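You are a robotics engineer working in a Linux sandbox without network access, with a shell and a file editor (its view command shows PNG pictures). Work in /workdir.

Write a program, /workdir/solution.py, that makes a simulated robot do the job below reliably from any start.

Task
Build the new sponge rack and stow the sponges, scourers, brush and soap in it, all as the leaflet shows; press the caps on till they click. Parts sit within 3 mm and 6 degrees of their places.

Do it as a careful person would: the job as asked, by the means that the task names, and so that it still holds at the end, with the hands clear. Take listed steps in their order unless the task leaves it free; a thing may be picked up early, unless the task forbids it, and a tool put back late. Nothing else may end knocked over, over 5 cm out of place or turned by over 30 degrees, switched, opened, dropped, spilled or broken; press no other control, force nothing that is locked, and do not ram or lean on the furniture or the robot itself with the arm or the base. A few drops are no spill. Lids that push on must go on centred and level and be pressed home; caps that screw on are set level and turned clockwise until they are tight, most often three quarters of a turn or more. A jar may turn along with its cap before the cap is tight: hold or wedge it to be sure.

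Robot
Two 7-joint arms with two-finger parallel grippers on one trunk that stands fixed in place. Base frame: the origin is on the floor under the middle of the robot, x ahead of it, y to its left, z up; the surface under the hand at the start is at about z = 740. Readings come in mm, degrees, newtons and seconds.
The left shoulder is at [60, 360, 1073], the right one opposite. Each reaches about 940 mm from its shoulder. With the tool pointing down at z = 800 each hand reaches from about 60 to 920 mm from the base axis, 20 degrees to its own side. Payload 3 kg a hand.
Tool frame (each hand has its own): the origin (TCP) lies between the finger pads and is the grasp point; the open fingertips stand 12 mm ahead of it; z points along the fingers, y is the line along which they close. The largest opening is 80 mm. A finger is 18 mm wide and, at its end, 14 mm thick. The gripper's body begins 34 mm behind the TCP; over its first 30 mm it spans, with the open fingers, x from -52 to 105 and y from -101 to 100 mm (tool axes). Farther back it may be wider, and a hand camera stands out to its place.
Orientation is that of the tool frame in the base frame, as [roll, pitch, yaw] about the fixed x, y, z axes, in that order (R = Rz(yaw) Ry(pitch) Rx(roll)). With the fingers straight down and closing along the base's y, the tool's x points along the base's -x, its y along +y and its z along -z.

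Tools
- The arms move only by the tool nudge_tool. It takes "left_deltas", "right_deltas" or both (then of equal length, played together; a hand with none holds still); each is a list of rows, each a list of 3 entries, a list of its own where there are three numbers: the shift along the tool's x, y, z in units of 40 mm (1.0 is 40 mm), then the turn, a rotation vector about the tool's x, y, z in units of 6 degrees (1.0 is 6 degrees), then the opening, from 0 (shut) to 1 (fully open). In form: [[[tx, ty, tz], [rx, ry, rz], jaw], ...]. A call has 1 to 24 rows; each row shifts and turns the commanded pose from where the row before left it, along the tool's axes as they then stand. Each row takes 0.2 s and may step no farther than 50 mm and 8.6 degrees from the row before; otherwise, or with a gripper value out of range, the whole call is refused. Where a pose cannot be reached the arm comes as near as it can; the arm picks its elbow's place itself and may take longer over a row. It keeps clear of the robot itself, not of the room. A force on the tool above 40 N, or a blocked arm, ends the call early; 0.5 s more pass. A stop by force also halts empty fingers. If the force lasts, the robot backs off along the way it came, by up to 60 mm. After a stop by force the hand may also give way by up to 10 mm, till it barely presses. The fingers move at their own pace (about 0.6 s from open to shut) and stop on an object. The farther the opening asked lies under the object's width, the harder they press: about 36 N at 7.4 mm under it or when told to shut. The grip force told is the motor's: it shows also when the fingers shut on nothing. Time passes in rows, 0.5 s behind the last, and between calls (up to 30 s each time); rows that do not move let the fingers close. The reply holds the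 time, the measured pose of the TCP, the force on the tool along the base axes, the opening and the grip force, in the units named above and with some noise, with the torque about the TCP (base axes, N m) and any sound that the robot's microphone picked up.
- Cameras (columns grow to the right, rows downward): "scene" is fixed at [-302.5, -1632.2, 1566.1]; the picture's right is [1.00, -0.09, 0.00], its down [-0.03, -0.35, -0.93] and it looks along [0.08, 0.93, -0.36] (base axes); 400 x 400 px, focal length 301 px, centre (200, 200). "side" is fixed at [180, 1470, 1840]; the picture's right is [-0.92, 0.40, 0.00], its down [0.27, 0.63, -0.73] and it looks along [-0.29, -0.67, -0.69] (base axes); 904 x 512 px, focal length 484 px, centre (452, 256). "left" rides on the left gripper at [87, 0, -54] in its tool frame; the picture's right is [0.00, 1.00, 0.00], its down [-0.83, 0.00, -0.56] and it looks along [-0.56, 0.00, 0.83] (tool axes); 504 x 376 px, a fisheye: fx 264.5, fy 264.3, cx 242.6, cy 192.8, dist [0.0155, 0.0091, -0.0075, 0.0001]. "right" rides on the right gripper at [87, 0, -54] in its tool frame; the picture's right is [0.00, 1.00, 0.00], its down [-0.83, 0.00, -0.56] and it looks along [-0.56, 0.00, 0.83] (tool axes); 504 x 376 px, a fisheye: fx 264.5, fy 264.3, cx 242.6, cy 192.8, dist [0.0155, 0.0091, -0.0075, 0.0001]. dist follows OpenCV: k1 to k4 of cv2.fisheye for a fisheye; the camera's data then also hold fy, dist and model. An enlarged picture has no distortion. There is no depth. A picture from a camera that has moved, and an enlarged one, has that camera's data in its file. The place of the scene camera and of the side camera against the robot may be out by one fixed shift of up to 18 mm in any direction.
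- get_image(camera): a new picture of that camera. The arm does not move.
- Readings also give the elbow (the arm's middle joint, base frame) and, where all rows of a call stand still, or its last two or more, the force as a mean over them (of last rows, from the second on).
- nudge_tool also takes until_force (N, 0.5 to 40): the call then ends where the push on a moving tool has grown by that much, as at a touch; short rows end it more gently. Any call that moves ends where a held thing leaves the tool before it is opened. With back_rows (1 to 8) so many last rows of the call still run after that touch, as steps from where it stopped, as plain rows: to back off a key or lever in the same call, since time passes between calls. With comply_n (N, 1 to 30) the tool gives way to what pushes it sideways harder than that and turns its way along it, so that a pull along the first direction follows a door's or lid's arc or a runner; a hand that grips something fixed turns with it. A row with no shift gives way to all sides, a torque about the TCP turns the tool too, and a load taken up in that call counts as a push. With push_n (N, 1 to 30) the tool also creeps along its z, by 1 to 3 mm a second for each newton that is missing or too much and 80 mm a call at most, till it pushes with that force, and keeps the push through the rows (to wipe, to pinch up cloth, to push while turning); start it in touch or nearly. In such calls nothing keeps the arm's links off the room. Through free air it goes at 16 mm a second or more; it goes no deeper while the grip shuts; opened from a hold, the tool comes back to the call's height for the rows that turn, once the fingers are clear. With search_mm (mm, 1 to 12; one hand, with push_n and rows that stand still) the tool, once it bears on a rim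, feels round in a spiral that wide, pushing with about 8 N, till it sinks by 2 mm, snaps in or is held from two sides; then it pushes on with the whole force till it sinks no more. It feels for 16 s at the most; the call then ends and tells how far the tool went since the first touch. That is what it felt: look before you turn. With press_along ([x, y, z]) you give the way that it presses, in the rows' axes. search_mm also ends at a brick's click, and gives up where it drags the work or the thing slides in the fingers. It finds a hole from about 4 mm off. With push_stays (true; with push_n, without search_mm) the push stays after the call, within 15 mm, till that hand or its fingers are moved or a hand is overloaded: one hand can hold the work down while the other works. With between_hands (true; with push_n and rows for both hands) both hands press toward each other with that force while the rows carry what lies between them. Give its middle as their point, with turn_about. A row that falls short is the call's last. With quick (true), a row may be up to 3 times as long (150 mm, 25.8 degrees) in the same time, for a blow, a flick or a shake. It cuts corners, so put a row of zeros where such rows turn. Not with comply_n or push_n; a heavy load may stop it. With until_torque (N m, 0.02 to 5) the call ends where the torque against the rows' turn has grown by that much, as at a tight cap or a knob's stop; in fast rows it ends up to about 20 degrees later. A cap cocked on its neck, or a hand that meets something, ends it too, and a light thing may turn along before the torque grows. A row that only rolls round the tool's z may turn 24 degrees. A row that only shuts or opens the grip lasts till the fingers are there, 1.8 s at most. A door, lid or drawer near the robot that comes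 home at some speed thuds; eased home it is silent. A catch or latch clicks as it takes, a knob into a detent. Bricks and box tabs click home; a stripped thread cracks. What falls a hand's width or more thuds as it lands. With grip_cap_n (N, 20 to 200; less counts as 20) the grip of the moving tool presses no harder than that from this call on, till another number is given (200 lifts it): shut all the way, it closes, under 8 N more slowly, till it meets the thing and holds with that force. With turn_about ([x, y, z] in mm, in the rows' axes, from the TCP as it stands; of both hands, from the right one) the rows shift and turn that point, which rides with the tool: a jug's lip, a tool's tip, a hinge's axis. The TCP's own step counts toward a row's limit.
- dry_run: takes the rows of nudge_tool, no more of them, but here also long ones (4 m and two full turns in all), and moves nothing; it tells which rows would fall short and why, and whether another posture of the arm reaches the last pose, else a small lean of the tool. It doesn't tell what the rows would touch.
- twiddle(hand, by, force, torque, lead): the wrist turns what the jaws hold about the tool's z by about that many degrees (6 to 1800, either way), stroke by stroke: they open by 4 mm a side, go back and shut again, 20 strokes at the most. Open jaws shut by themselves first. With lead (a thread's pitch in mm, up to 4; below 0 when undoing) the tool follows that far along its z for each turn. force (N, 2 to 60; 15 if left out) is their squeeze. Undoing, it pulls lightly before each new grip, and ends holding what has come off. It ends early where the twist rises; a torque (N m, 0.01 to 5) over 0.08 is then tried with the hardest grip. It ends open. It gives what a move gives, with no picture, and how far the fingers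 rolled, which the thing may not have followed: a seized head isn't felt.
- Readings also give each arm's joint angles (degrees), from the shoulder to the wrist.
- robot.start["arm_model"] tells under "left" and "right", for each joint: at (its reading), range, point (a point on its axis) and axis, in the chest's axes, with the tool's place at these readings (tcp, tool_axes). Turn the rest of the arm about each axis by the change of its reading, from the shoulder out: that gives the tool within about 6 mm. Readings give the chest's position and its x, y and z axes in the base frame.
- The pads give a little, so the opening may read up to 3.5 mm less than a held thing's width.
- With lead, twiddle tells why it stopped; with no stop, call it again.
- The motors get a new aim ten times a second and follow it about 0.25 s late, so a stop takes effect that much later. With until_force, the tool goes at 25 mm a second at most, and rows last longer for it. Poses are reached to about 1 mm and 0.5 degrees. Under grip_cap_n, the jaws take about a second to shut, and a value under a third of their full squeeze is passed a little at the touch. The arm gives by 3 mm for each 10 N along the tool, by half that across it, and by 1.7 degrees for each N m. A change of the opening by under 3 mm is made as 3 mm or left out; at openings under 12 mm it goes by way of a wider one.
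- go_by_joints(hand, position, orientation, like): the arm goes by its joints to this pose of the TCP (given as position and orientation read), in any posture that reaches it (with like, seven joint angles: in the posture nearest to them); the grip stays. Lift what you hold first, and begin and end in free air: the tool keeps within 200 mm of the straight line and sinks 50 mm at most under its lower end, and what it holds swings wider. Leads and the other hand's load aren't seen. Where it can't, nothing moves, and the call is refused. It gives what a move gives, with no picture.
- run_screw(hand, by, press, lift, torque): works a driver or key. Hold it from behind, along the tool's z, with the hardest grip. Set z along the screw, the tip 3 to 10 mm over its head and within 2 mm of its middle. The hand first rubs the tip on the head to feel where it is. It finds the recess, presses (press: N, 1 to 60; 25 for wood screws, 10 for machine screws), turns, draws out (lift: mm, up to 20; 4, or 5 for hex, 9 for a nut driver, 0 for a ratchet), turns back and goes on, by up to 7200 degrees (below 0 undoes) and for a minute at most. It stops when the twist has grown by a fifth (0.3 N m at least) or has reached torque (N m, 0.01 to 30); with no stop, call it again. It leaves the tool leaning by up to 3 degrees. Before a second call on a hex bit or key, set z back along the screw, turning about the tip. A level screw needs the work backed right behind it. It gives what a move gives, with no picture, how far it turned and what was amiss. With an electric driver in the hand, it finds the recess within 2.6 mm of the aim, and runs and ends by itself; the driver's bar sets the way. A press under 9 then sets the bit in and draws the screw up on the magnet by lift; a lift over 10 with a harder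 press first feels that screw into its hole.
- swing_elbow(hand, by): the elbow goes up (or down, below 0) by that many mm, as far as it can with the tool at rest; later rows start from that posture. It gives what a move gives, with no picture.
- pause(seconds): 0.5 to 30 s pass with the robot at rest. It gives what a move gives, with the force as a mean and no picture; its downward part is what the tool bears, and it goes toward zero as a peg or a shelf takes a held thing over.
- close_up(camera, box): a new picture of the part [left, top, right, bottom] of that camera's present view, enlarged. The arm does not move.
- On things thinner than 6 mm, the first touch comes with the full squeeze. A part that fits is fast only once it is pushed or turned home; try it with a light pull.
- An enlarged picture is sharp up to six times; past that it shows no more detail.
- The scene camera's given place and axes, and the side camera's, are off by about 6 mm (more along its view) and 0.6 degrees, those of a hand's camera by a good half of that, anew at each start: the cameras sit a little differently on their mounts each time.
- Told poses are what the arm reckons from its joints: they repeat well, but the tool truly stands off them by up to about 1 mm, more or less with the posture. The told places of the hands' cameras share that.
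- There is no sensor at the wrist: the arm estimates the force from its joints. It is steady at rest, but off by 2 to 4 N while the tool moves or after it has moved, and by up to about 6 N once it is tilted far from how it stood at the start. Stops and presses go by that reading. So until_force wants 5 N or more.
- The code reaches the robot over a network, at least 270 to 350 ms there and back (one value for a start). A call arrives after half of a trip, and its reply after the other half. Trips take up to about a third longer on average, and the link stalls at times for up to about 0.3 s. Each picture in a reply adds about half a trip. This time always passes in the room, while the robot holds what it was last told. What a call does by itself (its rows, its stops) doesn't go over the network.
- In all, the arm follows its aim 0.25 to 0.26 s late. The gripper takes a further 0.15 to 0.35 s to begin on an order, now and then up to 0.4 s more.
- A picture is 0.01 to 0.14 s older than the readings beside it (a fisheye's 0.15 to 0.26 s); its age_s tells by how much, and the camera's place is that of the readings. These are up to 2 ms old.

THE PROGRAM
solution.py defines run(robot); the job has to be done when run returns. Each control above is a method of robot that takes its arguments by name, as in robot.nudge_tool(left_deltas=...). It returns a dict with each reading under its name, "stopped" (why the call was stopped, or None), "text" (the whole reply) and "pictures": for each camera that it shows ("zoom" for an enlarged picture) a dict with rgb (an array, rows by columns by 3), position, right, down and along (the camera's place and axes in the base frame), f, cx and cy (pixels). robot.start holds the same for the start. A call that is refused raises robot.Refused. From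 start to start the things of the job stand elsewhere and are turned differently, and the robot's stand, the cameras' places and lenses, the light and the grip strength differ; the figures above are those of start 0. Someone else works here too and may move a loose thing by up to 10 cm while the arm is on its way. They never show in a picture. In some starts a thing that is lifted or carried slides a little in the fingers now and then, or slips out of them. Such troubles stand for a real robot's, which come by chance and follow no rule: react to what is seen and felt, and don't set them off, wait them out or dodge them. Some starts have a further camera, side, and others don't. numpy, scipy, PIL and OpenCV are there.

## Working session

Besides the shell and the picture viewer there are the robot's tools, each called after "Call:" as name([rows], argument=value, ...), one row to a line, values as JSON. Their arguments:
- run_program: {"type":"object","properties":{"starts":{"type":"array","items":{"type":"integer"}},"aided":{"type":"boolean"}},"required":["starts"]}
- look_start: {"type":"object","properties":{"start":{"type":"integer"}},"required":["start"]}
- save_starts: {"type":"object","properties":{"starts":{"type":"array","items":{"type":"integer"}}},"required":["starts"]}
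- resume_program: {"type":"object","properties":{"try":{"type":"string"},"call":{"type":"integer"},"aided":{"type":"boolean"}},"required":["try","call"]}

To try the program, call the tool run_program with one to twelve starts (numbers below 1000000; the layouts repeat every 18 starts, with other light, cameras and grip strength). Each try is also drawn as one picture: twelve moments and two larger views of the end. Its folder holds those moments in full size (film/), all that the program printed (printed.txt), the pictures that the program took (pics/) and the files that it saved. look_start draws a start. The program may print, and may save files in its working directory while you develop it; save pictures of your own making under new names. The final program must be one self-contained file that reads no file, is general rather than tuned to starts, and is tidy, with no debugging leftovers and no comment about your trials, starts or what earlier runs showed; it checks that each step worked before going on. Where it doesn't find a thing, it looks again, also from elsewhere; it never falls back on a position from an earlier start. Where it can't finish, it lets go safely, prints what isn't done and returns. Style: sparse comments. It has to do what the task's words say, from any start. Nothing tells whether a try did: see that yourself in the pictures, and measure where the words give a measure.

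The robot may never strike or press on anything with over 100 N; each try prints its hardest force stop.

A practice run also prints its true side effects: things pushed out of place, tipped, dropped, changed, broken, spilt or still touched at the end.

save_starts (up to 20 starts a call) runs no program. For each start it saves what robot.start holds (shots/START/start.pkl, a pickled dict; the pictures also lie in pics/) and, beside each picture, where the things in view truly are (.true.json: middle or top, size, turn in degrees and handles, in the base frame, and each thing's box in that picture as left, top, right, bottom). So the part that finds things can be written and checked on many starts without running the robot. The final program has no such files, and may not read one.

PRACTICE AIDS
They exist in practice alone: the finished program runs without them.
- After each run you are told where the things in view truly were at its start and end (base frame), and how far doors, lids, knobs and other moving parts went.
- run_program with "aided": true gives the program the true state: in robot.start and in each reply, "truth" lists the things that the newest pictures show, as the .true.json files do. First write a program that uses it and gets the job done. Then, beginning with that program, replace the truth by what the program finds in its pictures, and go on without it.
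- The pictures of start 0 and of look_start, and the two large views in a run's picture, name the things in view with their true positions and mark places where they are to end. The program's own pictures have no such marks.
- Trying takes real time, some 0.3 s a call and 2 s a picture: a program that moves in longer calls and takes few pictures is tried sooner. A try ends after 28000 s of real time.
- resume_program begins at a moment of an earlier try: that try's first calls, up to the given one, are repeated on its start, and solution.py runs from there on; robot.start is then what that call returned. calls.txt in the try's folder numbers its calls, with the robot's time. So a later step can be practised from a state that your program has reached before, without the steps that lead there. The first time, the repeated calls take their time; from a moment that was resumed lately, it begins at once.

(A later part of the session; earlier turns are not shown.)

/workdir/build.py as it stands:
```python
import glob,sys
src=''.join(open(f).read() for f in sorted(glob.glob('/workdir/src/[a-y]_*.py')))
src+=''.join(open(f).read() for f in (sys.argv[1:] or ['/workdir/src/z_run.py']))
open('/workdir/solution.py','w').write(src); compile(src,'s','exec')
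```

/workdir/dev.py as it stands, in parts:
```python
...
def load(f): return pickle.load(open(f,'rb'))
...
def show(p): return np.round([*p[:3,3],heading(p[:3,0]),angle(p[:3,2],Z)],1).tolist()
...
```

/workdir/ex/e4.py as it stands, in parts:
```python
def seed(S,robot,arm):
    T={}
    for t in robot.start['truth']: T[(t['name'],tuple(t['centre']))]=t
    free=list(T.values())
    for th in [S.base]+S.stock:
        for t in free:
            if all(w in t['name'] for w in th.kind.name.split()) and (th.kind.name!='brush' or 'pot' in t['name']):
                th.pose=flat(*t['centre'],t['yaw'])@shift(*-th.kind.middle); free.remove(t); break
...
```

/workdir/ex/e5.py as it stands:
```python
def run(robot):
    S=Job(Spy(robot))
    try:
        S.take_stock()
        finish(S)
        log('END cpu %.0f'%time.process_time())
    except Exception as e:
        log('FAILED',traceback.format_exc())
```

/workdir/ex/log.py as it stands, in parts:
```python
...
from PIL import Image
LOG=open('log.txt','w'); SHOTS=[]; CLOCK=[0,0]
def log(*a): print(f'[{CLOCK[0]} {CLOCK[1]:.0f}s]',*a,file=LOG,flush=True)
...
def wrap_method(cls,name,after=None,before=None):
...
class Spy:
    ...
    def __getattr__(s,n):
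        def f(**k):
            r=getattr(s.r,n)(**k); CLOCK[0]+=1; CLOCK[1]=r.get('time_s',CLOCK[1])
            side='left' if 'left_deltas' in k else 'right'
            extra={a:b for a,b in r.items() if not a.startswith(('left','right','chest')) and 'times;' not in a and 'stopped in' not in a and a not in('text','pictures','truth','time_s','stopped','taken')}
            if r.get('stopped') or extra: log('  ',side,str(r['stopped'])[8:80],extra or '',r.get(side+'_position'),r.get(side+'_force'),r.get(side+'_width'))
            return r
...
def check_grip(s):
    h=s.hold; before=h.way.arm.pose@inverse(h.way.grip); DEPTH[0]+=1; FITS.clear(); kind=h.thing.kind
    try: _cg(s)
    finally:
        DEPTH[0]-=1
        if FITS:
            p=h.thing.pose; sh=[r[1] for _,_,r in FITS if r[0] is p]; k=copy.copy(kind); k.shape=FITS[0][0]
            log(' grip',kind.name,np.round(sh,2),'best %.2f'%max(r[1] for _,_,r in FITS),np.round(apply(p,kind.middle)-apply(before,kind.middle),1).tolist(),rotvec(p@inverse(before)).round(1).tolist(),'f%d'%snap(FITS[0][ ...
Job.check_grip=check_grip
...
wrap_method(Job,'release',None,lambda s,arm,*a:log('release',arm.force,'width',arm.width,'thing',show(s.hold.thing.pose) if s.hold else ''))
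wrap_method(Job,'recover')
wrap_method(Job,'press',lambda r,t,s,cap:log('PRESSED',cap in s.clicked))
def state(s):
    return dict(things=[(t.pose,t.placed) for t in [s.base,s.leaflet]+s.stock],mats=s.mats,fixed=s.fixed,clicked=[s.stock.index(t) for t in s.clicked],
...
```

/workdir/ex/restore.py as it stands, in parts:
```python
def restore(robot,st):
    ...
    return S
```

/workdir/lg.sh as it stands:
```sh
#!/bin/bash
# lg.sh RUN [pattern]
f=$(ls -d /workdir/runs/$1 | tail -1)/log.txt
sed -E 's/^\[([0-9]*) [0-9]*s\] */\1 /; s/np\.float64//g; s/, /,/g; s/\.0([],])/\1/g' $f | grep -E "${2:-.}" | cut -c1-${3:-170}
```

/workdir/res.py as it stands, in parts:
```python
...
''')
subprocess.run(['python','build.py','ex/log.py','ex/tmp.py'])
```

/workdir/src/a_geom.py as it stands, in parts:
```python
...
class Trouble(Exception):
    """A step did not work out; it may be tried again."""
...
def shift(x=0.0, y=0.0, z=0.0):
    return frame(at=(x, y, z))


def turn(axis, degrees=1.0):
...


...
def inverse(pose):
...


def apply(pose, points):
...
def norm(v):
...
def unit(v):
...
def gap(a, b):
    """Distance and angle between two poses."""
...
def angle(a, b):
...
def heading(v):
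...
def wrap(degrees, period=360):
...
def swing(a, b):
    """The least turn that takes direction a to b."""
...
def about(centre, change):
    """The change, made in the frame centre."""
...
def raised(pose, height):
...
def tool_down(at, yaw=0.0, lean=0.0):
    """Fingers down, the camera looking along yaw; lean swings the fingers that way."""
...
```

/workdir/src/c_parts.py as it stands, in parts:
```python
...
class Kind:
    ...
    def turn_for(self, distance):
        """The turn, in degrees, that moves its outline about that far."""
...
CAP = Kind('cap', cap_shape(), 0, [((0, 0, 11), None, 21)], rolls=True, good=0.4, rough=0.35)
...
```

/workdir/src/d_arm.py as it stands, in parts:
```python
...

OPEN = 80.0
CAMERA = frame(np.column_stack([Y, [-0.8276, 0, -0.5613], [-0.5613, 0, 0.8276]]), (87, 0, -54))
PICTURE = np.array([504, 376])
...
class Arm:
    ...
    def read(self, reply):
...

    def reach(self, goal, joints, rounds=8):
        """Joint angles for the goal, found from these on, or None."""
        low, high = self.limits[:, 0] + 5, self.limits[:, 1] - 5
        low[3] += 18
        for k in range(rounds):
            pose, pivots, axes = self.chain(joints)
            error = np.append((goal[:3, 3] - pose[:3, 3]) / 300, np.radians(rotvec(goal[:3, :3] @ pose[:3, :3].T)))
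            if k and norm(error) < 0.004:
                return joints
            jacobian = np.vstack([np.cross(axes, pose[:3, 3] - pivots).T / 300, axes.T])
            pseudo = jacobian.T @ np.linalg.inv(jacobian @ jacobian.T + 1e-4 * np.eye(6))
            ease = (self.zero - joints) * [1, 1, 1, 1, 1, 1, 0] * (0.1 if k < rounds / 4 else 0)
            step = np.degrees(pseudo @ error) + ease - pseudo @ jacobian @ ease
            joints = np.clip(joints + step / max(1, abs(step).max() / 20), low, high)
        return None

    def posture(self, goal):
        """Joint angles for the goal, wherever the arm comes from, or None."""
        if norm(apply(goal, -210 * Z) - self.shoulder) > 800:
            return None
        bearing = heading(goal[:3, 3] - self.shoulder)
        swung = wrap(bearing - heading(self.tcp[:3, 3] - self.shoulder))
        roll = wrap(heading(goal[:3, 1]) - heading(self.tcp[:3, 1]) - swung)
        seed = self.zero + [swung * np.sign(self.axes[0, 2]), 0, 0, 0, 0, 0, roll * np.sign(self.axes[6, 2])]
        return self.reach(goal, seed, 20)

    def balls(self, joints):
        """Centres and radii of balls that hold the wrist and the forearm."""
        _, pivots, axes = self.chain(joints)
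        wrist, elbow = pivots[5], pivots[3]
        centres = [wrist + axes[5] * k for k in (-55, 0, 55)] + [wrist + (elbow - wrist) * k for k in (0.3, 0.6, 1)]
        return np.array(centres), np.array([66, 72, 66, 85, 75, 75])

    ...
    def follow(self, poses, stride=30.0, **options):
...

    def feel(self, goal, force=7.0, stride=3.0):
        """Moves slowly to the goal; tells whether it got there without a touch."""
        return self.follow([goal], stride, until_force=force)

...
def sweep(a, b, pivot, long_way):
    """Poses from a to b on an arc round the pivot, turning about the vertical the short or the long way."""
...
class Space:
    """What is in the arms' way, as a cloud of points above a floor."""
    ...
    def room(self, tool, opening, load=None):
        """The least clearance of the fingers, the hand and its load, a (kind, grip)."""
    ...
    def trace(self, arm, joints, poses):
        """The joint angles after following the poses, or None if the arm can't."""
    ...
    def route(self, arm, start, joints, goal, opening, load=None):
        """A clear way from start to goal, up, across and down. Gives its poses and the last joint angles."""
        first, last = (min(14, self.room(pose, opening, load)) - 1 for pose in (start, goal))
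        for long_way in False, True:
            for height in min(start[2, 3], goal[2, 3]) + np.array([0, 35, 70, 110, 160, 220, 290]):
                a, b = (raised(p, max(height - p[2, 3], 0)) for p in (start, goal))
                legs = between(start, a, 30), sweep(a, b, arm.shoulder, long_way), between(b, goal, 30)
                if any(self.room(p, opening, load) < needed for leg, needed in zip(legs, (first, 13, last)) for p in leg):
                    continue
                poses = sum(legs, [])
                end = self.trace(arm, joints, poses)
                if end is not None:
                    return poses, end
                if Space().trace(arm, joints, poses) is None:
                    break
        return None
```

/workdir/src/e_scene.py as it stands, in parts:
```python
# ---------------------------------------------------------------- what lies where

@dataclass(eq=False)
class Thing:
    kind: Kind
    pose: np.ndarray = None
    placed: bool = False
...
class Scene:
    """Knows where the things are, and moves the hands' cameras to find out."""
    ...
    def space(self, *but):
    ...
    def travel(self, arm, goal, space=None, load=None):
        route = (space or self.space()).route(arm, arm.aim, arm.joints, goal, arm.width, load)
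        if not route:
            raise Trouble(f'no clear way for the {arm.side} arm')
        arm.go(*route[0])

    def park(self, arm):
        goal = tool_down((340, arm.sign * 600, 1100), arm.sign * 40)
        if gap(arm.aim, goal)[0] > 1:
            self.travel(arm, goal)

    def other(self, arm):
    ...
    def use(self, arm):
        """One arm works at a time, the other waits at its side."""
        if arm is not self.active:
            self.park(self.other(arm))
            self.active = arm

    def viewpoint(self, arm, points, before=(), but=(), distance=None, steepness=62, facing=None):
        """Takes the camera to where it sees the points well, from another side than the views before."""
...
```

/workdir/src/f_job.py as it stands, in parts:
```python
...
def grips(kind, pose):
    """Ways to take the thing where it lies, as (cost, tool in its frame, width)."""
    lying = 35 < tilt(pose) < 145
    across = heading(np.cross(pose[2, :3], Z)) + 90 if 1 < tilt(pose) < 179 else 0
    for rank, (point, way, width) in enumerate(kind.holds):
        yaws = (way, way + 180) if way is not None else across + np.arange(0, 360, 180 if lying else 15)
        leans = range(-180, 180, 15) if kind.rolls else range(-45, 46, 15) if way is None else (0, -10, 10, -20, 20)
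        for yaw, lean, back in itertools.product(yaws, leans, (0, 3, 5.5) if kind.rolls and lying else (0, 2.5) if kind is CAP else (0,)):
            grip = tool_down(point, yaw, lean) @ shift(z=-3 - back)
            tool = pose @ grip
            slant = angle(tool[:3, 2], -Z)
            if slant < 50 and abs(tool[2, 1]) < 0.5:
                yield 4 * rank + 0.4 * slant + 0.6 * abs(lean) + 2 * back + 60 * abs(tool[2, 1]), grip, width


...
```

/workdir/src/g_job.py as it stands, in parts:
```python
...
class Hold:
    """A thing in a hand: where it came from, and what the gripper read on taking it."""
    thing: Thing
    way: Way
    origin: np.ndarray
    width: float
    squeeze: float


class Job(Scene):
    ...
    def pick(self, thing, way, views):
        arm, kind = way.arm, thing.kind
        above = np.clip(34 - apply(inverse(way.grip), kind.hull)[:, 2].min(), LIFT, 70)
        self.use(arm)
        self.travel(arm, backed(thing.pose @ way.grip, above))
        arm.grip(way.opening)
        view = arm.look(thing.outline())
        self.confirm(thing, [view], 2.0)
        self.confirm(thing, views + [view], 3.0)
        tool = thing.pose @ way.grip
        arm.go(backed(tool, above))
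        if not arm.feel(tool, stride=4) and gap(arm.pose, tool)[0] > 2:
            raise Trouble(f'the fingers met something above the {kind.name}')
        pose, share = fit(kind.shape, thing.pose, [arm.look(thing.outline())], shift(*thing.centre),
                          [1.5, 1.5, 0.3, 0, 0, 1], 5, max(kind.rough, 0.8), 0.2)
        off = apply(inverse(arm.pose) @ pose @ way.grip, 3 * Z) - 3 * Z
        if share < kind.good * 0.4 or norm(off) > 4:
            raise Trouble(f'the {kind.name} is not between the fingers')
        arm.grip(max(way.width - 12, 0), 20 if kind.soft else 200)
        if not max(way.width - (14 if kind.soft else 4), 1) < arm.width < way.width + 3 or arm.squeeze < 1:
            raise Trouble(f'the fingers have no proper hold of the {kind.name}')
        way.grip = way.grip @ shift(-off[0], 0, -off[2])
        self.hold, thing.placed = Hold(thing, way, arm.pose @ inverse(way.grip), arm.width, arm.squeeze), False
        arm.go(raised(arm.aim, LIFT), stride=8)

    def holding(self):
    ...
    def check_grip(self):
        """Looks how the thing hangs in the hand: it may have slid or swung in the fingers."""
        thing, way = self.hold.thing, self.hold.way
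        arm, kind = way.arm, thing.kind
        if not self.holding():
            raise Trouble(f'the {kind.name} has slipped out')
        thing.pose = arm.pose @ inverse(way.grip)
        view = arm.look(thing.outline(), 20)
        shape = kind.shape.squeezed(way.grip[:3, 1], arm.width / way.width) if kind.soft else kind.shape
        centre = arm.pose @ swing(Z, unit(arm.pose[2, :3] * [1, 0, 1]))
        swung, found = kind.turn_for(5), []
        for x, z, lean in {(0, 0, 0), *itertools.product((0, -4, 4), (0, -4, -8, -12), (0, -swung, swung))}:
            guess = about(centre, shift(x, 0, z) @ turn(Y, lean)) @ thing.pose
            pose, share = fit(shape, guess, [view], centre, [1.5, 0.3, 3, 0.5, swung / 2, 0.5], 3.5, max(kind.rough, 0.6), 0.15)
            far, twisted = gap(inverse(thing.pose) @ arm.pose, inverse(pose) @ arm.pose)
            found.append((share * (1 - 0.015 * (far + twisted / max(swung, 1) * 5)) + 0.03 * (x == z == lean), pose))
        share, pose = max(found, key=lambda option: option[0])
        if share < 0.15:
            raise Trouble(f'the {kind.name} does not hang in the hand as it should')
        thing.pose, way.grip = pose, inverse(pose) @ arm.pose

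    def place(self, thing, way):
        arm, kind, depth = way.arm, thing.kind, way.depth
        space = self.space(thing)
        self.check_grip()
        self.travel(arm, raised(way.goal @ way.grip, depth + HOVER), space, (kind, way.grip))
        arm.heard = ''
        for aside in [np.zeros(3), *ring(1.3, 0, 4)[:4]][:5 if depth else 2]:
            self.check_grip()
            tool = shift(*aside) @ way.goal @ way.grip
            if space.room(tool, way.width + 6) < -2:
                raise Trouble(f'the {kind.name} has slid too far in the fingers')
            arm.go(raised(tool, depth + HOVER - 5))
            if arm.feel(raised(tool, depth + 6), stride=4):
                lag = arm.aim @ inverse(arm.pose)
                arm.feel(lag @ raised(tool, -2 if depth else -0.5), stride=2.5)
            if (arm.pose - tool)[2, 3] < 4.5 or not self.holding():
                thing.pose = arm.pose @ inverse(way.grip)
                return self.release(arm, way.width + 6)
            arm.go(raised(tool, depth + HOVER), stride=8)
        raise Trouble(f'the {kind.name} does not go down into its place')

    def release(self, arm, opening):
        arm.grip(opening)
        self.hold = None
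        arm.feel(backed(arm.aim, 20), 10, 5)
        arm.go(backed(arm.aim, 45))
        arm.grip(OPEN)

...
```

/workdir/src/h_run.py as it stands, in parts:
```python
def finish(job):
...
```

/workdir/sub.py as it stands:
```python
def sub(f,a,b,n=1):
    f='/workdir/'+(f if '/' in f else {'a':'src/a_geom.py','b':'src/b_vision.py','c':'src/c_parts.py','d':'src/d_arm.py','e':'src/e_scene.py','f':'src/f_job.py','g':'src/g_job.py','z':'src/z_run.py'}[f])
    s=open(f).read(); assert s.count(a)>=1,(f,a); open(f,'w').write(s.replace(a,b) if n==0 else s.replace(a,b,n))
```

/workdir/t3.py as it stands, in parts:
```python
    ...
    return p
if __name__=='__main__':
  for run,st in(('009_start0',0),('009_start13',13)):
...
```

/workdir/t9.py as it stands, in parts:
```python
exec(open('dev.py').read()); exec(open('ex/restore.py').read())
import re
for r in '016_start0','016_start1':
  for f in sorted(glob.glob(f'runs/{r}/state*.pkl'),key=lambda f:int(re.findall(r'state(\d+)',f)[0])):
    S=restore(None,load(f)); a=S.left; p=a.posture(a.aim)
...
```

```bash
cd /workdir && cat > p.py <<'E'
from sub import sub
sub('d','''        low[3] += 18
''','''        low[3] += 18
        low, high = np.minimum(low, np.maximum(joints, self.limits[:, 0])), np.maximum(high, np.minimum(joints, self.limits[:, 1]))
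''')
sub('d','''        return self.reach(goal, seed, 20)
''','''        middle = self.limits[6].mean()
        seed[6] = middle + np.clip(wrap(seed[6] - middle), -150, 150)
        return self.reach(goal, seed, 20)
''')
sub('d','''    def feel(self, goal''','''    def rejoin(self, goal):
        """Goes to the goal by the joints, into the usual posture."""
        angles = Rotation.from_matrix(goal[:3, :3]).as_euler('xyz', degrees=True)
        self.read(self.robot.go_by_joints(hand=self.side, position=goal[:3, 3].tolist(), orientation=angles.tolist(),
                                          like=self.posture(goal).tolist()))
        self.aim = self.pose.copy()

    def feel(self, goal''')
sub('e','''    def park(self, arm):
        goal = tool_down((340, arm.sign * 600, 1100), arm.sign * 40)
        if gap(arm.aim, goal)[0] > 1:
            self.travel(arm, goal)
''','''    def unwind(self, arm):
        """The elbow wanders as the arm works; this brings it back, high above everything."""
        usual = arm.posture(arm.aim)
        if usual is not None and abs(usual - arm.joints).max() < 50:
            return
        way = (arm.aim[:3, 3] - arm.shoulder) * [1, 1, 0]
        spot = arm.shoulder * [1, 1, 0] + unit(way) * np.clip(norm(way), 380, 520) + HIGH * Z
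        high = tool_down(spot, heading(arm.aim[:3, 1]) - 90)
        route = self.space().route(arm, arm.aim, None, high, arm.width)
        if route and arm.follow(route[0]) and arm.pose[2, 3] > HIGH - 20:
            arm.rejoin(tool_down(spot, heading(way)))

    def park(self, arm):
        goal = tool_down((340, arm.sign * 600, HIGH), arm.sign * 40)
        if gap(arm.aim, goal)[0] > 1:
            self.unwind(arm)
            self.travel(arm, goal)
''')
sub('e','''            self.active = arm
''','''            self.active = arm
        self.unwind(arm)
''')
sub('e','''# ---------------------------------------------------------------- what lies where

''','''# ---------------------------------------------------------------- what lies where

HIGH = 1100.0


''')
sub('d','''                poses = sum(legs, [])
''','''                poses = sum(legs, [])
                if joints is None:
                    return poses, None
''')
sub('d','''Gives its poses and the last joint angles."""''','''Gives its poses and, from joint angles, the last ones."""''')
# grips: soft things may be taken a little higher; release opening
sub('f','''(0, 2.5) if kind is CAP else (0,))''','''(0, 2.5) if kind is CAP or kind.soft else (0,))''')
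sub('g','''        centre = arm.pose @ swing(Z, unit(arm.pose[2, :3] * [1, 0, 1]))
        swung, found = kind.turn_for(5), []
        for x, z, lean in {(0, 0, 0), *itertools.product((0, -4, 4), (0, -4, -8, -12), (0, -swung, swung))}:
            guess = about(centre, shift(x, 0, z) @ turn(Y, lean)) @ thing.pose
            pose, share = fit(shape, guess, [view], centre, [1.5, 0.3, 3, 0.5, swung / 2, 0.5], 3.5, max(kind.rough, 0.6), 0.15)
            far, twisted = gap(inverse(thing.pose) @ arm.pose, inverse(pose) @ arm.pose)
            found.append((share * (1 - 0.015 * (far + twisted / max(swung, 1) * 5)) + 0.03 * (x == z == lean), pose))
        share, pose = max(found, key=lambda option: option[0])
        if share < 0.15:
            raise Trouble(f'the {kind.name} does not hang in the hand as it should')
        thing.pose, way.grip = pose, inverse(pose) @ arm.pose
''','''        centre = arm.pose @ swing(Z, unit(arm.pose[2, :3] * [1, 0, 1]))
        before = arm.pose @ inverse(self.hold.grip)

        def best(xs, leans, freedom):
            found = []
            for x, z, lean in itertools.product(xs, (0, -4, -8, -12), leans):
                guess = about(centre, shift(x, 0, z) @ turn(Y, lean)) @ before
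                pose, share = fit(shape, guess, [view], centre, [1, 0.3, 2.5, 0.5, freedom, 0.5], 3.5, max(kind.rough, 0.6), 0.15)
                found.append((share * (1 + 0.012 * z), pose))
            return max(found, key=lambda option: option[0])

        share, pose = best((0,), (0,), kind.turn_for(1))
        if share < kind.good:
            swung = kind.turn_for(5)
            other = best((0, -4, 4), {0, -swung, swung}, swung / 2)
            share, pose = other if other[0] > 1.25 * share else (share, pose)
        if share < 0.15:
            raise Trouble(f'the {kind.name} does not hang in the hand as it should')
        thing.pose, way.grip = pose, inverse(pose) @ arm.pose
        if gap(self.hold.grip, way.grip)[0] > 3:
            self.hold.grip = way.grip
''')
sub('g','''    origin: np.ndarray
''','''    origin: np.ndarray
    grip: np.ndarray
''')
sub('g','arm.pose @ inverse(way.grip), arm.width, arm.squeeze), False','arm.pose @ inverse(way.grip), way.grip, arm.width, arm.squeeze), False')
sub('g','''            if arm.feel(raised(tool, depth + 6), stride=4):
                lag = arm.aim @ inverse(arm.pose)
                arm.feel(lag @ raised(tool, -2 if depth else -0.5), stride=2.5)
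            if (arm.pose - tool)[2, 3] < 4.5 or not self.holding():
''','''            if self.lower(arm, tool, depth) or not self.holding():
''')
sub('g','''    def release(self''','''    def lower(self, arm, tool, depth):
        """Feels the held thing down into place, past light touches; tells whether it got there."""
        if arm.feel(raised(tool, depth + 6), stride=4):
            goal = arm.aim @ inverse(arm.pose) @ raised(tool, -2 if depth else -0.5)
            for force in (8, 12, 12) if depth else (7,):
                before = arm.pose[2, 3]
                if arm.feel(goal, force, 2.5) or (arm.pose - tool)[2, 3] < 3 or arm.pose[2, 3] > before - 1:
                    break
        return (arm.pose - tool)[2, 3] < 4.5 and arm.width < self.hold.width + 2

    def release(self''')
E
python p.py && cat > sim.py <<'E'
"""Kinematic dry run of the job from a saved first state: python sim.py RUN [seed]"""
exec(open('dev.py').read()); exec(open('ex/restore.py').read())
import re,types
def first_state(run): return load(min(glob.glob(f'runs/{run}/state*.pkl'),key=lambda f:int(re.findall(r'state(\d+)',f)[0])))
VERBOSE=[0]; RNG=[np.random.default_rng(0)]; JOB=[None]; N=dict(look=0,call=0,unw=0)
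def send(s,poses,**o):
    N['call']+=(len(poses)+23)//24
    for p in poses:
        j=s.reach(p,s.joints)
        if j is None: j=s.reach(p,s.joints,30)
        if j is None: print('   (ik fails)',show(p))
        else: s.joints=j
        s.aim=p; s.pose=p.copy()
    return True
Arm.send=send
def grip(s,opening,force=200):
    s.jaw=opening; s.width=opening; s.squeeze=0; w=getattr(s,'want',None)
    if w and opening<w: s.width=w-1; s.squeeze=30
    s.want=None
Arm.grip=grip
def rejoin(s,g): s.joints=s.posture(g); s.aim=g; s.pose=g.copy(); N['unw']+=1
Arm.rejoin=rejoin
def look(s,*a,**k): N['look']+=1; return types.SimpleNamespace(eye=(s.pose@CAMERA)[:3,3])
Arm.look=look
def refine(s,thing,views,*a,**k):
    if not hasattr(thing,'true'): thing.true=thing.pose
    return shift(*RNG[0].normal(0,[.4,.4,.6]))@thing.true@turn(Z,RNG[0].normal(0,.15)),1
Scene.refine=refine
def fit(shape,pose,*a,**k):
    for arm in JOB[0].arms: arm.want=getattr(JOB[0],'width',None)
    return pose,1
Job.check_grip=lambda s:None
_pick=Job.pick
def pick(s,thing,way,views):
    s.width=way.width; _pick(s,thing,way,views); T=thing.pose@way.grip; P=way.goal@way.grip
    line='%s %s %s slant %.0f->%.0f open +%d room %.1f/%.1f'%(thing.kind.name,way.arm.side,'' if way.final else 'DETOUR',angle(T[:3,2],-Z),angle(P[:3,2],-Z),way.opening-way.width,s.space(thing).room(T,way.opening),s.space(thing).room(P,way.width+6))
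    if VERBOSE[0] or not way.final: print('  ',line)
Job.pick=pick
_rel=Job.release
def release(s,arm,*a):
    if s.hold: s.hold.thing.true=s.hold.thing.pose=s.hold.way.goal
    _rel(s,arm,*a)
Job.release=release
_feel=Arm.feel
def feel(s,goal,force=7,stride=3):
    if force>=18: s.heard+='snap'
    return _feel(s,goal,force,stride)
Arm.feel=feel
def simulate(run,seed=0,edit=None):
    RNG[0]=np.random.default_rng(seed); S=JOB[0]=restore(None,first_state(run)); t=time.time(); N.update(look=0,call=0,unw=0)
    if edit: edit(S)
    try: finish(S); print(run,'ok',N,'%.0fs'%(time.time()-t)); return True
    except Trouble as e: print(run,'FAILED',e,[l.kind.name for l in S.slots if not l.done]); return False
if __name__=='__main__':
    VERBOSE[0]='-v' in sys.argv
    for pat in sys.argv[1:]:
        for r in sorted(glob.glob('runs/'+pat)):
            if glob.glob(r+'/state*'): simulate(r[5:])
E
python sim.py '016*' -v
```

```text
the fingers have no proper hold of the drip pan; trying again
the fingers have no proper hold of the drip pan; trying again
the fingers have no proper hold of the drip pan; trying again
the fingers have no proper hold of the drip pan; trying again
the fingers have no proper hold of the drip pan; trying again
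the fingers have no proper hold of the drip pan; trying again
the fingers have no proper hold of the drip pan; trying again
the fingers have no proper hold of the drip pan; trying again
the fingers have no proper hold of the drip pan; trying again
016_start0 FAILED the drip pan will not go into its place ['drip pan', 'short post', 'short post', 'sponge basket', 'yellow sponge', 'red sponge', 'green sponge', 'blue sponge', 'tall post', 'tall post', 'brush basket', 'cap', 'cap', 'scourer', 'scourer', 'brush', 'soap']
the fingers have no proper hold of the drip pan; trying again
the fingers have no proper hold of the drip pan; trying again
the fingers have no proper hold of the drip pan; trying again
the fingers have no proper hold of the drip pan; trying again
the fingers have no proper hold of the drip pan; trying again
the fingers have no proper hold of the drip pan; trying again
the fingers have no proper hold of the drip pan; trying again
the fingers have no proper hold of the drip pan; trying again
the fingers have no proper hold of the drip pan; trying again
016_start1 FAILED the drip pan will not go into its place ['drip pan', 'short post', 'short post', 'sponge basket', 'yellow sponge', 'red sponge', 'green sponge', 'blue sponge', 'tall post', 'tall post', 'brush basket', 'cap', 'cap', 'scourer', 'scourer', 'brush', 'soap']
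```

```bash
cd /workdir && sed -i 's/s.width=w-1;/s.width=w-.3;/' sim.py && python sim.py '016*' -v 2>&1 | uniq -c
```

```text
      1    drip pan left  slant 10->10 open +8 room 2.9/4.4
      1    short post left  slant 0->0 open +20 room 15.3/11.8
      1    short post left  slant 0->0 open +13 room 9.8/10.6
      1    sponge basket left  slant 0->0 open +20 room 13.5/25.0
      1    yellow sponge left  slant 0->0 open +20 room 9.1/1.8
      1    red sponge left  slant 0->0 open +13 room 8.4/1.8
      1    green sponge left  slant 0->0 open +20 room 11.0/13.1
      1    blue sponge left  slant 10->10 open +13 room 5.8/6.1
      2    tall post left  slant 0->0 open +20 room 25.0/25.0
      1    brush basket left  slant 7->0 open +20 room 13.6/25.0
      1    cap left  slant 0->0 open +8 room 3.0/3.9
      1    cap right  slant 0->90 open +8 room 2.4/4.0
      1    scourer right  slant 0->0 open +8 room 4.9/3.3
      1    scourer right  slant 0->0 open +13 room 9.2/4.4
      1 no clear way for the right arm; trying again
      1    soap right  slant 0->0 open +20 room 25.0/25.0
      8 no clear way for the right arm; trying again
      1 016_start0 FAILED the brush will not go into its place ['brush']
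      1    drip pan left  slant 10->10 open +8 room 2.1/4.8
      1    short post left  slant 0->0 open +20 room 9.8/12.2
      1    short post left  slant 0->0 open +13 room 8.6/11.0
      1    sponge basket left  slant 0->0 open +20 room 13.2/25.0
      1    yellow sponge left  slant 0->0 open +20 room 8.0/1.8
      1    red sponge left  slant 0->0 open +13 room 5.1/1.8
      1    green sponge left  slant 0->0 open +20 room 11.8/13.1
      1    blue sponge left  slant 0->0 open +13 room 5.5/5.6
      2    tall post left  slant 0->0 open +20 room 25.0/25.0
      1    brush basket left  slant 0->0 open +20 room 13.3/25.0
      1    cap left  slant 7->75 open +8 room 4.7/3.9
      1    cap left  slant 0->0 open +13 room 3.3/3.9
      1    scourer right  slant 0->0 open +20 room 12.7/3.3
      1    scourer right  slant 0->0 open +8 room 4.9/4.4
      1 no clear way for the right arm; trying again
      1    soap right  slant 0->0 open +20 room 25.0/25.0
      1    brush right  slant 30->45 open +20 room 19.8/4.6
      1 016_start1 ok {'look': 156, 'call': 325, 'unw': 0} 42s
```

```bash
cd /workdir && cat > t9.py <<'E'
exec(open('sim.py').read().split("if __name__")[0])
_tr=Scene.travel
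def travel(s,arm,goal,space=None,load=None):
    try: _tr(s,arm,goal,space,load)
    except Trouble:
        sp=space or s.space()
        print('from',show(arm.aim),arm.joints.round(),'to',show(goal),arm.posture(goal),sp.room(arm.aim,arm.width,load),sp.room(goal,arm.width,load),load and load[0].name)
        for lw in 0,1:
            j=arm.joints
            for p in sweep(arm.aim,raised(goal,arm.aim[2,3]-goal[2,3]),arm.shoulder,lw):
                k=arm.reach(p,j)
                if k is None: print(lw,'fail at',show(p),j.round()); break
                j=k
        raise SystemExit
Scene.travel=travel
simulate('016_start0')
E
python t9.py
```

```text
from [355.2, -251.6, 950.6, 0.0, 180.0] [  24.  -31.   -5.  169.   -4.   42. -157.] to [321.6, -252.3, 837.1, -177.1, 164.4] [ 17.18876373  -6.10384916   4.08507438 167.07822242   9.46888961  34.25159267   9.81454371] 25.0 25.0 None
0 fail at [354.0, -251.6, 950.6, -6.6, 179.4] [  24.  -31.   -5.  169.   -4.   42. -157.]
1 fail at [354.0, -251.6, 950.6, 6.8, 179.4] [  24.  -31.   -5.  169.   -4.   42. -157.]
```

```bash
cd /workdir && cat > p.py <<'E'
from sub import sub
sub('d','''    def reach(self, goal, joints, rounds=8):
        """Joint angles for the goal, found from these on, or None."""
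        low, high = self.limits[:, 0] + 5, self.limits[:, 1] - 5
        low[3] += 18
        low, high = np.minimum(low, np.maximum(joints, self.limits[:, 0])), np.maximum(high, np.minimum(joints, self.limits[:, 1]))
''','''    def reach(self, goal, joints, rounds=8, margin=3):
        """Joint angles for the goal, found from these on, or None."""
        low, high = self.limits[:, 0] + margin, self.limits[:, 1] - margin
        low[3] += 18
        low, high = np.minimum(low, joints), np.maximum(high, joints)
''')
sub('d','return self.reach(goal, seed, 20)','return self.reach(goal, seed, 20, 7)')
sub('d','''                if Space().trace(arm, joints, poses) is None:
                    break
''','')
sub('e','''        route = (space or self.space()).route(arm, arm.aim, arm.joints, goal, arm.width, load)
        if not route:
''','''        space = space or self.space()
        route = space.route(arm, arm.aim, arm.joints, goal, arm.width, load)
        if not route and not load:
            self.rearrange(arm, goal)
            route = space.route(arm, arm.aim, arm.joints, goal, arm.width)
        if not route:
''')
sub('e','''    def unwind(self, arm):
        """The elbow wanders as the arm works; this brings it back, high above everything."""
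        usual = arm.posture(arm.aim)
        if usual is not None and abs(usual - arm.joints).max() < 50:
            return
        way = (arm.aim[:3, 3] - arm.shoulder) * [1, 1, 0]
        spot = arm.shoulder * [1, 1, 0] + unit(way) * np.clip(norm(way), 380, 520) + HIGH * Z
        high = tool_down(spot, heading(arm.aim[:3, 1]) - 90)
        route = self.space().route(arm, arm.aim, None, high, arm.width)
        if route and arm.follow(route[0]) and arm.pose[2, 3] > HIGH - 20:
            arm.rejoin(tool_down(spot, heading(way)))
''','''    def rearrange(self, arm, goal):
        """Takes the empty hand high above everything, and by its joints to above the goal."""
        route = self.space().route(arm, arm.aim, None, arm.aloft(arm.aim), arm.width)
        if route and arm.follow(route[0]) and arm.pose[2, 3] > HIGH - 20:
            arm.rejoin(arm.aloft(goal))

    def unwind(self, arm):
        """The elbow wanders as the arm works, and is brought back when it has gone far."""
        usual = arm.posture(arm.aim)
        if usual is not None and abs(usual - arm.joints).max() > 50:
            self.rearrange(arm, arm.aim)
''')
sub('e','''HIGH = 1100.0


''','')
sub('d','OPEN = 80.0\n','OPEN, HIGH = 80.0, 1100.0\n')
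sub('d','''    def balls(self''','''    def aloft(self, tool):
        """An easy pose high above that one."""
        way = (tool[:3, 3] - self.shoulder) * [1, 1, 0]
        spot = self.shoulder * [1, 1, 0] + unit(way) * np.clip(norm(way), 380, 520) + HIGH * Z
        high = tool_down(spot, heading(tool[:3, 1]) - 90)
        return high if self.posture(high) is not None else tool_down(spot, heading(way))

    def balls(self''')
E
python p.py; python sim.py '016*' 2>&1 | uniq -c
cat > p.py <<'E'
from sub import sub
sub('ex/log.py',"""            if r.get('stopped') or extra:""","""            if n!='close_up': print(CLOCK[0],n,side,r.get(side+'_position'),r.get(side+'_orientation'),r.get(side+'_joint angles'),r.get(side+'_force'),r.get(side+'_width'),r.get(side+'_grasp_force'),file=JLOG,flush=True)
            if 'truth' in r and n=='close_up': TRUTH[:]=[r['truth']]
            if r.get('stopped') or extra:""")
sub('ex/log.py',"side='left' if 'left_deltas' in k else 'right'","side='left' if 'left_deltas' in k or k.get('hand')=='left' else 'right'")
sub('ex/log.py',"SHOTS=[];","JLOG=open('joints.txt','w'); TRUTH=[None]; SHOTS=[];")
sub('ex/log.py',"""            log(' grip',""","""            if TRUTH[0]:
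                T=TRUTH[0]['things'] if isinstance(TRUTH[0],dict) else TRUTH[0]
                t=min(T,key=lambda t:norm(np.array(t['centre'])-h.thing.centre)); a=h.way.arm
                log('  TRUE',t['name'],'in tool',apply(inverse(a.pose),t['centre']).round(1).tolist(),'est',apply(inverse(a.pose),h.thing.centre).round(1).tolist(),{k:v for k,v in t.items() if k not in('name','centre','box')})
            log(' grip',""")
sub('ex/log.py',"wrap_method(Job,'recover')","wrap_method(Job,'recover'); wrap_method(Scene,'rearrange',lambda r,t,s,a,g:log('rearranged',a.side,a.joints.round().tolist()),lambda s,a,g:log('rearrange',a.side,a.joints.round().tolist()))")
E
python p.py; python -c "
import json,glob
print(json.dumps(json.load(open(glob.glob('shots/0/pics/*left.true.json')[0])))[:900])"; python build.py ex/log.py ex/e5.py
```

```text
      1 016_start0 ok {'look': 152, 'call': 322, 'unw': 0} 37s
      1 016_start1 ok {'look': 152, 'call': 323, 'unw': 0} 39s
{"time_s": 0.0, "things": [{"name": "rack base", "centre": [569.0, 144.0, 753.0], "size": [300.0, 110.0, 27.0], "yaw": -86.0, "tilt": 0, "foot_top_z": [740.0, 767.0], "box": [20, 18, 248, 137]}, {"name": "drip pan", "centre": [357.0, 83.0, 758.0], "size": [220.0, 84.0, 16.0], "yaw": 89.0, "tilt": 0, "foot_top_z": [750.0, 766.0], "box": [-24, -107, 170, 10]}, {"name": "sponge basket", "centre": [481.0, 395.0, 765.0], "size": [287.0, 95.0, 30.0], "yaw": -3.0, "tilt": 0, "foot_top_z": [750.0, 780.0], "box": [266, -112, 453, 137]}, {"name": "brush basket", "centre": [458.0, 589.0, 764.0], "size": [287.0, 95.0, 30.0], "yaw": -164.0, "tilt": 7, "foot_top_z": [739.0, 790.0], "box": [370, -95, 546, 141]}, {"name": "short post", "centre": [456.0, 195.0, 786.0], "size": [16.0, 16.0, 72.0], "yaw": -90.0, "tilt": 0, "foot_top_z":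 [750.0, 822.0], "box": [123, -39, 166, -6]}, {"name": "tall post", "ce
```

Call:
run_program(starts=[0,2,3,4], aided=true)

```text
start 0: the program ran to its end; ended at 263 s after 134 calls; force stops 0; side effects: none; picture: runs/017_start0/film.png
truly, at the start (base frame, mm): rack base middle [569.0, 144.0, 753.0], turned -86.0 degrees; drip pan middle [357.0, 83.0, 758.0], turned 89.0 degrees; sponge basket middle [481.0, 395.0, 765.0], turned -3.0 degrees; brush basket middle [458.0, 589.0, 764.0], turned -164.0 degrees; short post middle [456.0, 195.0, 786.0], turned -90.0 degrees; tall post middle [456.0, 255.0, 804.0], turned -90.0 degrees; short post middle [456.0, 105.0, 786.0], turned -90.0 degrees; tall post middle [456.0, 45.0, 804.0], turned -90.0 degrees; yellow dish sponge middle [450.0, -100.0, 764.0], turned -87.0 degrees; green dish sponge middle [540.0, -220.0, 764.0], turned -92.0 degrees; red dish sponge middle [450.0, -220.0, 762.0], turned -88.0 degrees; blue dish sponge middle [540.0, -100.0, 761.0], turned -93.0 degrees; soap dispenser middle [688.0, -190.0, 791.0], turned 93.0 degrees; pot brush middle [326.0, -251.0, 773.0], turned 157.0 degrees; wire scourer middle [622.0, -66.0, 767.0], turned -147.0 degrees; wire scourer middle [715.0, -111.0, 757.0], turned -147.0 degrees
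truly, at the end (base frame, mm): rack base middle [569.0, 144.0, 753.0], turned -86.0 degrees; drip pan middle [357.0, 83.0, 758.0], turned 89.0 degrees; sponge basket middle [481.0, 395.0, 765.0], turned -3.0 degrees; brush basket middle [458.0, 589.0, 764.0], turned -164.0 degrees; short post middle [456.0, 195.0, 786.0], turned -90.0 degrees; tall post middle [456.0, 255.0, 804.0], turned -90.0 degrees; short post middle [456.0, 105.0, 786.0], turned -90.0 degrees; tall post middle [456.0, 45.0, 804.0], turned -90.0 degrees; yellow dish sponge middle [450.0, -100.0, 764.0], turned -87.0 degrees; green dish sponge middle [540.0, -220.0, 764.0], turned -92.0 degrees; red dish sponge middle [450.0, -220.0, 762.0], turned -88.0 degrees; blue dish sponge middle [540.0, -100.0, 761.0], turned -93.0 degrees; soap dispenser middle [688.0, -190.0, 791.0], turned 93.0 degrees; pot brush middle [326.0, -251.0, 773.0], turned 157.0 degrees; wire scourer middle [622.0, -66.0, 767.0], turned -147.0 degrees; wire scourer middle [715.0, -111.0, 757.0], turned -147.0 degrees

start 2: the program ran to its end; ended at 2008 s after 963 calls; force stops 1, the hardest at 58 N; side effects: none; picture: runs/017_start2/film.png
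truly, at the start (base frame, mm): rack base middle [576.0, 143.0, 753.0], turned -92.0 degrees; drip pan middle [382.0, 150.0, 758.0], turned -90.0 degrees; sponge basket middle [479.0, 429.0, 765.0], turned 167.0 degrees; brush basket middle [507.0, 592.0, 764.0], turned 2.0 degrees; short post middle [456.0, 195.0, 786.0], turned -90.0 degrees; tall post middle [456.0, 255.0, 804.0], turned -90.0 degrees; short post middle [456.0, 105.0, 786.0], turned -90.0 degrees; tall post middle [456.0, 45.0, 804.0], turned -90.0 degrees; yellow dish sponge middle [450.0, -100.0, 764.0], turned -87.0 degrees; green dish sponge middle [518.0, -205.0, 764.0], turned 33.0 degrees; red dish sponge middle [347.0, -153.0, 762.0], turned -172.0 degrees; blue dish sponge middle [540.0, -100.0, 761.0], turned -93.0 degrees; soap dispenser middle [705.0, -202.0, 791.0], turned -19.0 degrees; pot brush middle [323.0, -266.0, 773.0], turned 117.0 degrees; wire scourer middle [636.0, -84.0, 767.0], turned 89.0 degrees; wire scourer middle [625.0, -234.0, 767.0], turned 125.0 degrees
truly, at the end (base frame, mm): rack base middle [576.0, 143.0, 753.0], turned -92.0 degrees; drip pan middle [576.0, 144.0, 755.0], turned 87.0 degrees; sponge basket middle [576.0, 143.0, 786.0], turned 88.0 degrees; brush basket middle [576.0, 143.0, 884.0], turned 88.0 degrees; short post middle [582.0, 277.0, 783.0], turned -95.0 degrees; tall post middle [581.0, 277.0, 855.0], turned -90.0 degrees; short post middle [571.0, 9.0, 783.0], turned -99.0 degrees; tall post middle [571.0, 9.0, 855.0], turned -91.0 degrees; yellow dish sponge middle [581.0, 200.0, 788.0], turned -92.0 degrees; green dish sponge middle [579.0, 203.0, 816.0], turned 88.0 degrees; red dish sponge middle [574.0, 85.0, 786.0], turned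 88.0 degrees; blue dish sponge middle [575.0, 85.0, 809.0], turned -92.0 degrees; soap dispenser middle [578.0, 230.0, 923.0], turned -95.0 degrees; pot brush middle [576.0, 172.0, 900.0], turned 75.0 degrees; wire scourer middle [574.0, 117.0, 889.0], turned 103.0 degrees; wire scourer middle [571.0, 54.0, 889.0], turned 149.0 degrees

start 3: the program ran to its end; ended at 2136 s after 982 calls; force stops 0; side effects: none; picture: runs/017_start3/film.png
truly, at the start (base frame, mm): rack base middle [573.0, 261.0, 753.0], turned -92.0 degrees; drip pan middle [378.0, 254.0, 758.0], turned -89.0 degrees; sponge basket middle [531.0, 512.0, 765.0], turned -8.0 degrees; brush basket middle [530.0, 676.0, 765.0], turned 169.0 degrees; short post middle [451.0, 301.0, 786.0], turned -89.0 degrees; tall post middle [450.0, 361.0, 804.0], turned -89.0 degrees; short post middle [453.0, 211.0, 786.0], turned -89.0 degrees; tall post middle [454.0, 151.0, 804.0], turned -89.0 degrees; yellow dish sponge middle [452.0, 9.0, 764.0], turned -89.0 degrees; green dish sponge middle [537.0, -114.0, 764.0], turned -94.0 degrees; red dish sponge middle [448.0, -194.0, 759.0], turned -3.0 degrees; blue dish sponge middle [542.0, 6.0, 761.0], turned -95.0 degrees; soap dispenser middle [623.0, -148.0, 801.0], turned -92.0 degrees; pot brush middle [325.0, -110.0, 773.0], turned 36.0 degrees; wire scourer middle [655.0, 17.0, 767.0], turned 98.0 degrees; wire scourer middle [613.0, -84.0, 767.0], turned 76.0 degrees
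truly, at the end (base frame, mm): rack base middle [573.0, 261.0, 753.0], turned -92.0 degrees; drip pan middle [573.0, 265.0, 758.0], turned 88.0 degrees; sponge basket middle [573.0, 261.0, 786.0], turned -92.0 degrees; brush basket middle [574.0, 262.0, 884.0], turned 88.0 degrees; short post middle [578.0, 395.0, 783.0], turned -96.0 degrees; tall post middle [578.0, 395.0, 855.0], turned -92.0 degrees; short post middle [568.0, 128.0, 783.0], turned -86.0 degrees; tall post middle [569.0, 128.0, 855.0], turned -95.0 degrees; yellow dish sponge middle [574.0, 319.0, 788.0], turned -91.0 degrees; green dish sponge middle [575.0, 319.0, 816.0], turned -92.0 degrees; red dish sponge middle [571.0, 203.0, 786.0], turned -92.0 degrees; blue dish sponge middle [571.0, 204.0, 809.0], turned -92.0 degrees; soap dispenser middle [578.0, 349.0, 923.0], turned -92.0 degrees; pot brush middle [574.0, 292.0, 900.0], turned -73.0 degrees; wire scourer middle [573.0, 234.0, 889.0], turned 118.0 degrees; wire scourer middle [571.0, 176.0, 889.0], turned 33.0 degrees
the fingers met something above the drip pan; trying again
no hand can bring the red sponge to its place; trying again

start 4: the program ran to its end; ended at 322 s after 150 calls; force stops 0; side effects: none; picture: runs/017_start4/film.png
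truly, at the start (base frame, mm): rack base middle [573.0, 90.0, 753.0], turned -89.0 degrees; drip pan middle [352.0, 171.0, 758.0], turned -80.0 degrees; sponge basket middle [495.0, 354.0, 765.0], turned 3.0 degrees; brush basket middle [513.0, 541.0, 765.0], turned -1.0 degrees; short post middle [457.0, 154.0, 786.0], turned -87.0 degrees; tall post middle [454.0, 214.0, 804.0], turned -87.0 degrees; short post middle [462.0, 64.0, 786.0], turned -87.0 degrees; tall post middle [466.0, 4.0, 804.0], turned -87.0 degrees; yellow dish sponge middle [450.0, -150.0, 764.0], turned -87.0 degrees; green dish sponge middle [560.0, -307.0, 764.0], turned -27.0 degrees; red dish sponge middle [450.0, -270.0, 762.0], turned -88.0 degrees; blue dish sponge middle [669.0, -351.0, 759.0], turned -78.0 degrees; soap dispenser middle [618.0, -210.0, 801.0], turned 156.0 degrees; pot brush middle [368.0, -197.0, 778.0], turned 89.0 degrees; wire scourer middle [627.0, -125.0, 767.0], turned -90.0 degrees; wire scourer middle [718.0, -208.0, 757.0], turned -20.0 degrees
truly, at the end (base frame, mm): rack base middle [573.0, 90.0, 753.0], turned -89.0 degrees; drip pan middle [352.0, 171.0, 758.0], turned -80.0 degrees; sponge basket middle [495.0, 354.0, 765.0], turned 3.0 degrees; brush basket middle [513.0, 541.0, 765.0], turned -1.0 degrees; short post middle [457.0, 154.0, 786.0], turned -87.0 degrees; tall post middle [454.0, 214.0, 804.0], turned -87.0 degrees; short post middle [462.0, 64.0, 786.0], turned -87.0 degrees; tall post middle [466.0, 4.0, 804.0], turned -87.0 degrees; yellow dish sponge middle [450.0, -150.0, 764.0], turned -87.0 degrees; green dish sponge middle [560.0, -307.0, 764.0], turned -27.0 degrees; red dish sponge middle [450.0, -270.0, 762.0],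 turned -88.0 degrees; blue dish sponge middle [669.0, -351.0, 759.0], turned -78.0 degrees; soap dispenser middle [618.0, -210.0, 801.0], turned 156.0 degrees; pot brush middle [368.0, -197.0, 778.0], turned 89.0 degrees; wire scourer middle [627.0, -125.0, 767.0], turned -90.0 degrees; wire scourer middle [718.0, -208.0, 757.0], turned -20.0 degrees
```

```bash
cd /workdir; for s in 0 4; do ./lg.sh 017_start$s . 150 | tail -22; done
```

```text
    close = {thing: self.find(thing,views) for thing in self.stock}
                    ~~~~~~~~~^^^^^^^^^^^^^^
  File "solution.py",line 1159,in find
    close = self.measure(thing)
  File "solution.py",line 1224,in measure
    views,before = self.inspect(thing,arm),thing.centre
                    ~~~~~~~~~~~~^^^^^^^^^^^^
  File "solution.py",line 1217,in inspect
    self.viewpoint(arm,points,views,[thing])
    ~~~~~~~~~~~~~~^^^^^^^^^^^^^^^^^^^^^^^^^^^^^
  File "solution.py",line 989,in viewpoint
    self.use(arm)
    ~~~~~~~~^^^^^
  File "solution.py",line 983,in use
    self.park(self.other(arm))
    ~~~~~~~~~^^^^^^^^^^^^^^^^^
  File "solution.py",line 975,in park
    self.travel(arm,goal)
    ~~~~~~~~~~~^^^^^^^^^^^
  File "solution.py",line 956,in travel
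    raise Trouble(f'no clear way for the {arm.side} arm')
<run_path>.Trouble: no clear way for the right arm
    close = {thing: self.find(thing,views) for thing in self.stock}
                    ~~~~~~~~~^^^^^^^^^^^^^^
  File "solution.py",line 1159,in find
    close = self.measure(thing)
  File "solution.py",line 1224,in measure
    views,before = self.inspect(thing,arm),thing.centre
                    ~~~~~~~~~~~~^^^^^^^^^^^^
  File "solution.py",line 1217,in inspect
    self.viewpoint(arm,points,views,[thing])
    ~~~~~~~~~~~~~~^^^^^^^^^^^^^^^^^^^^^^^^^^^^^
  File "solution.py",line 989,in viewpoint
    self.use(arm)
    ~~~~~~~~^^^^^
  File "solution.py",line 983,in use
    self.park(self.other(arm))
    ~~~~~~~~~^^^^^^^^^^^^^^^^^
  File "solution.py",line 975,in park
    self.travel(arm,goal)
    ~~~~~~~~~~~^^^^^^^^^^^
  File "solution.py",line 956,in travel
    raise Trouble(f'no clear way for the {arm.side} arm')
<run_path>.Trouble: no clear way for the right arm
```

View /workdir/runs/017_start2/film.png

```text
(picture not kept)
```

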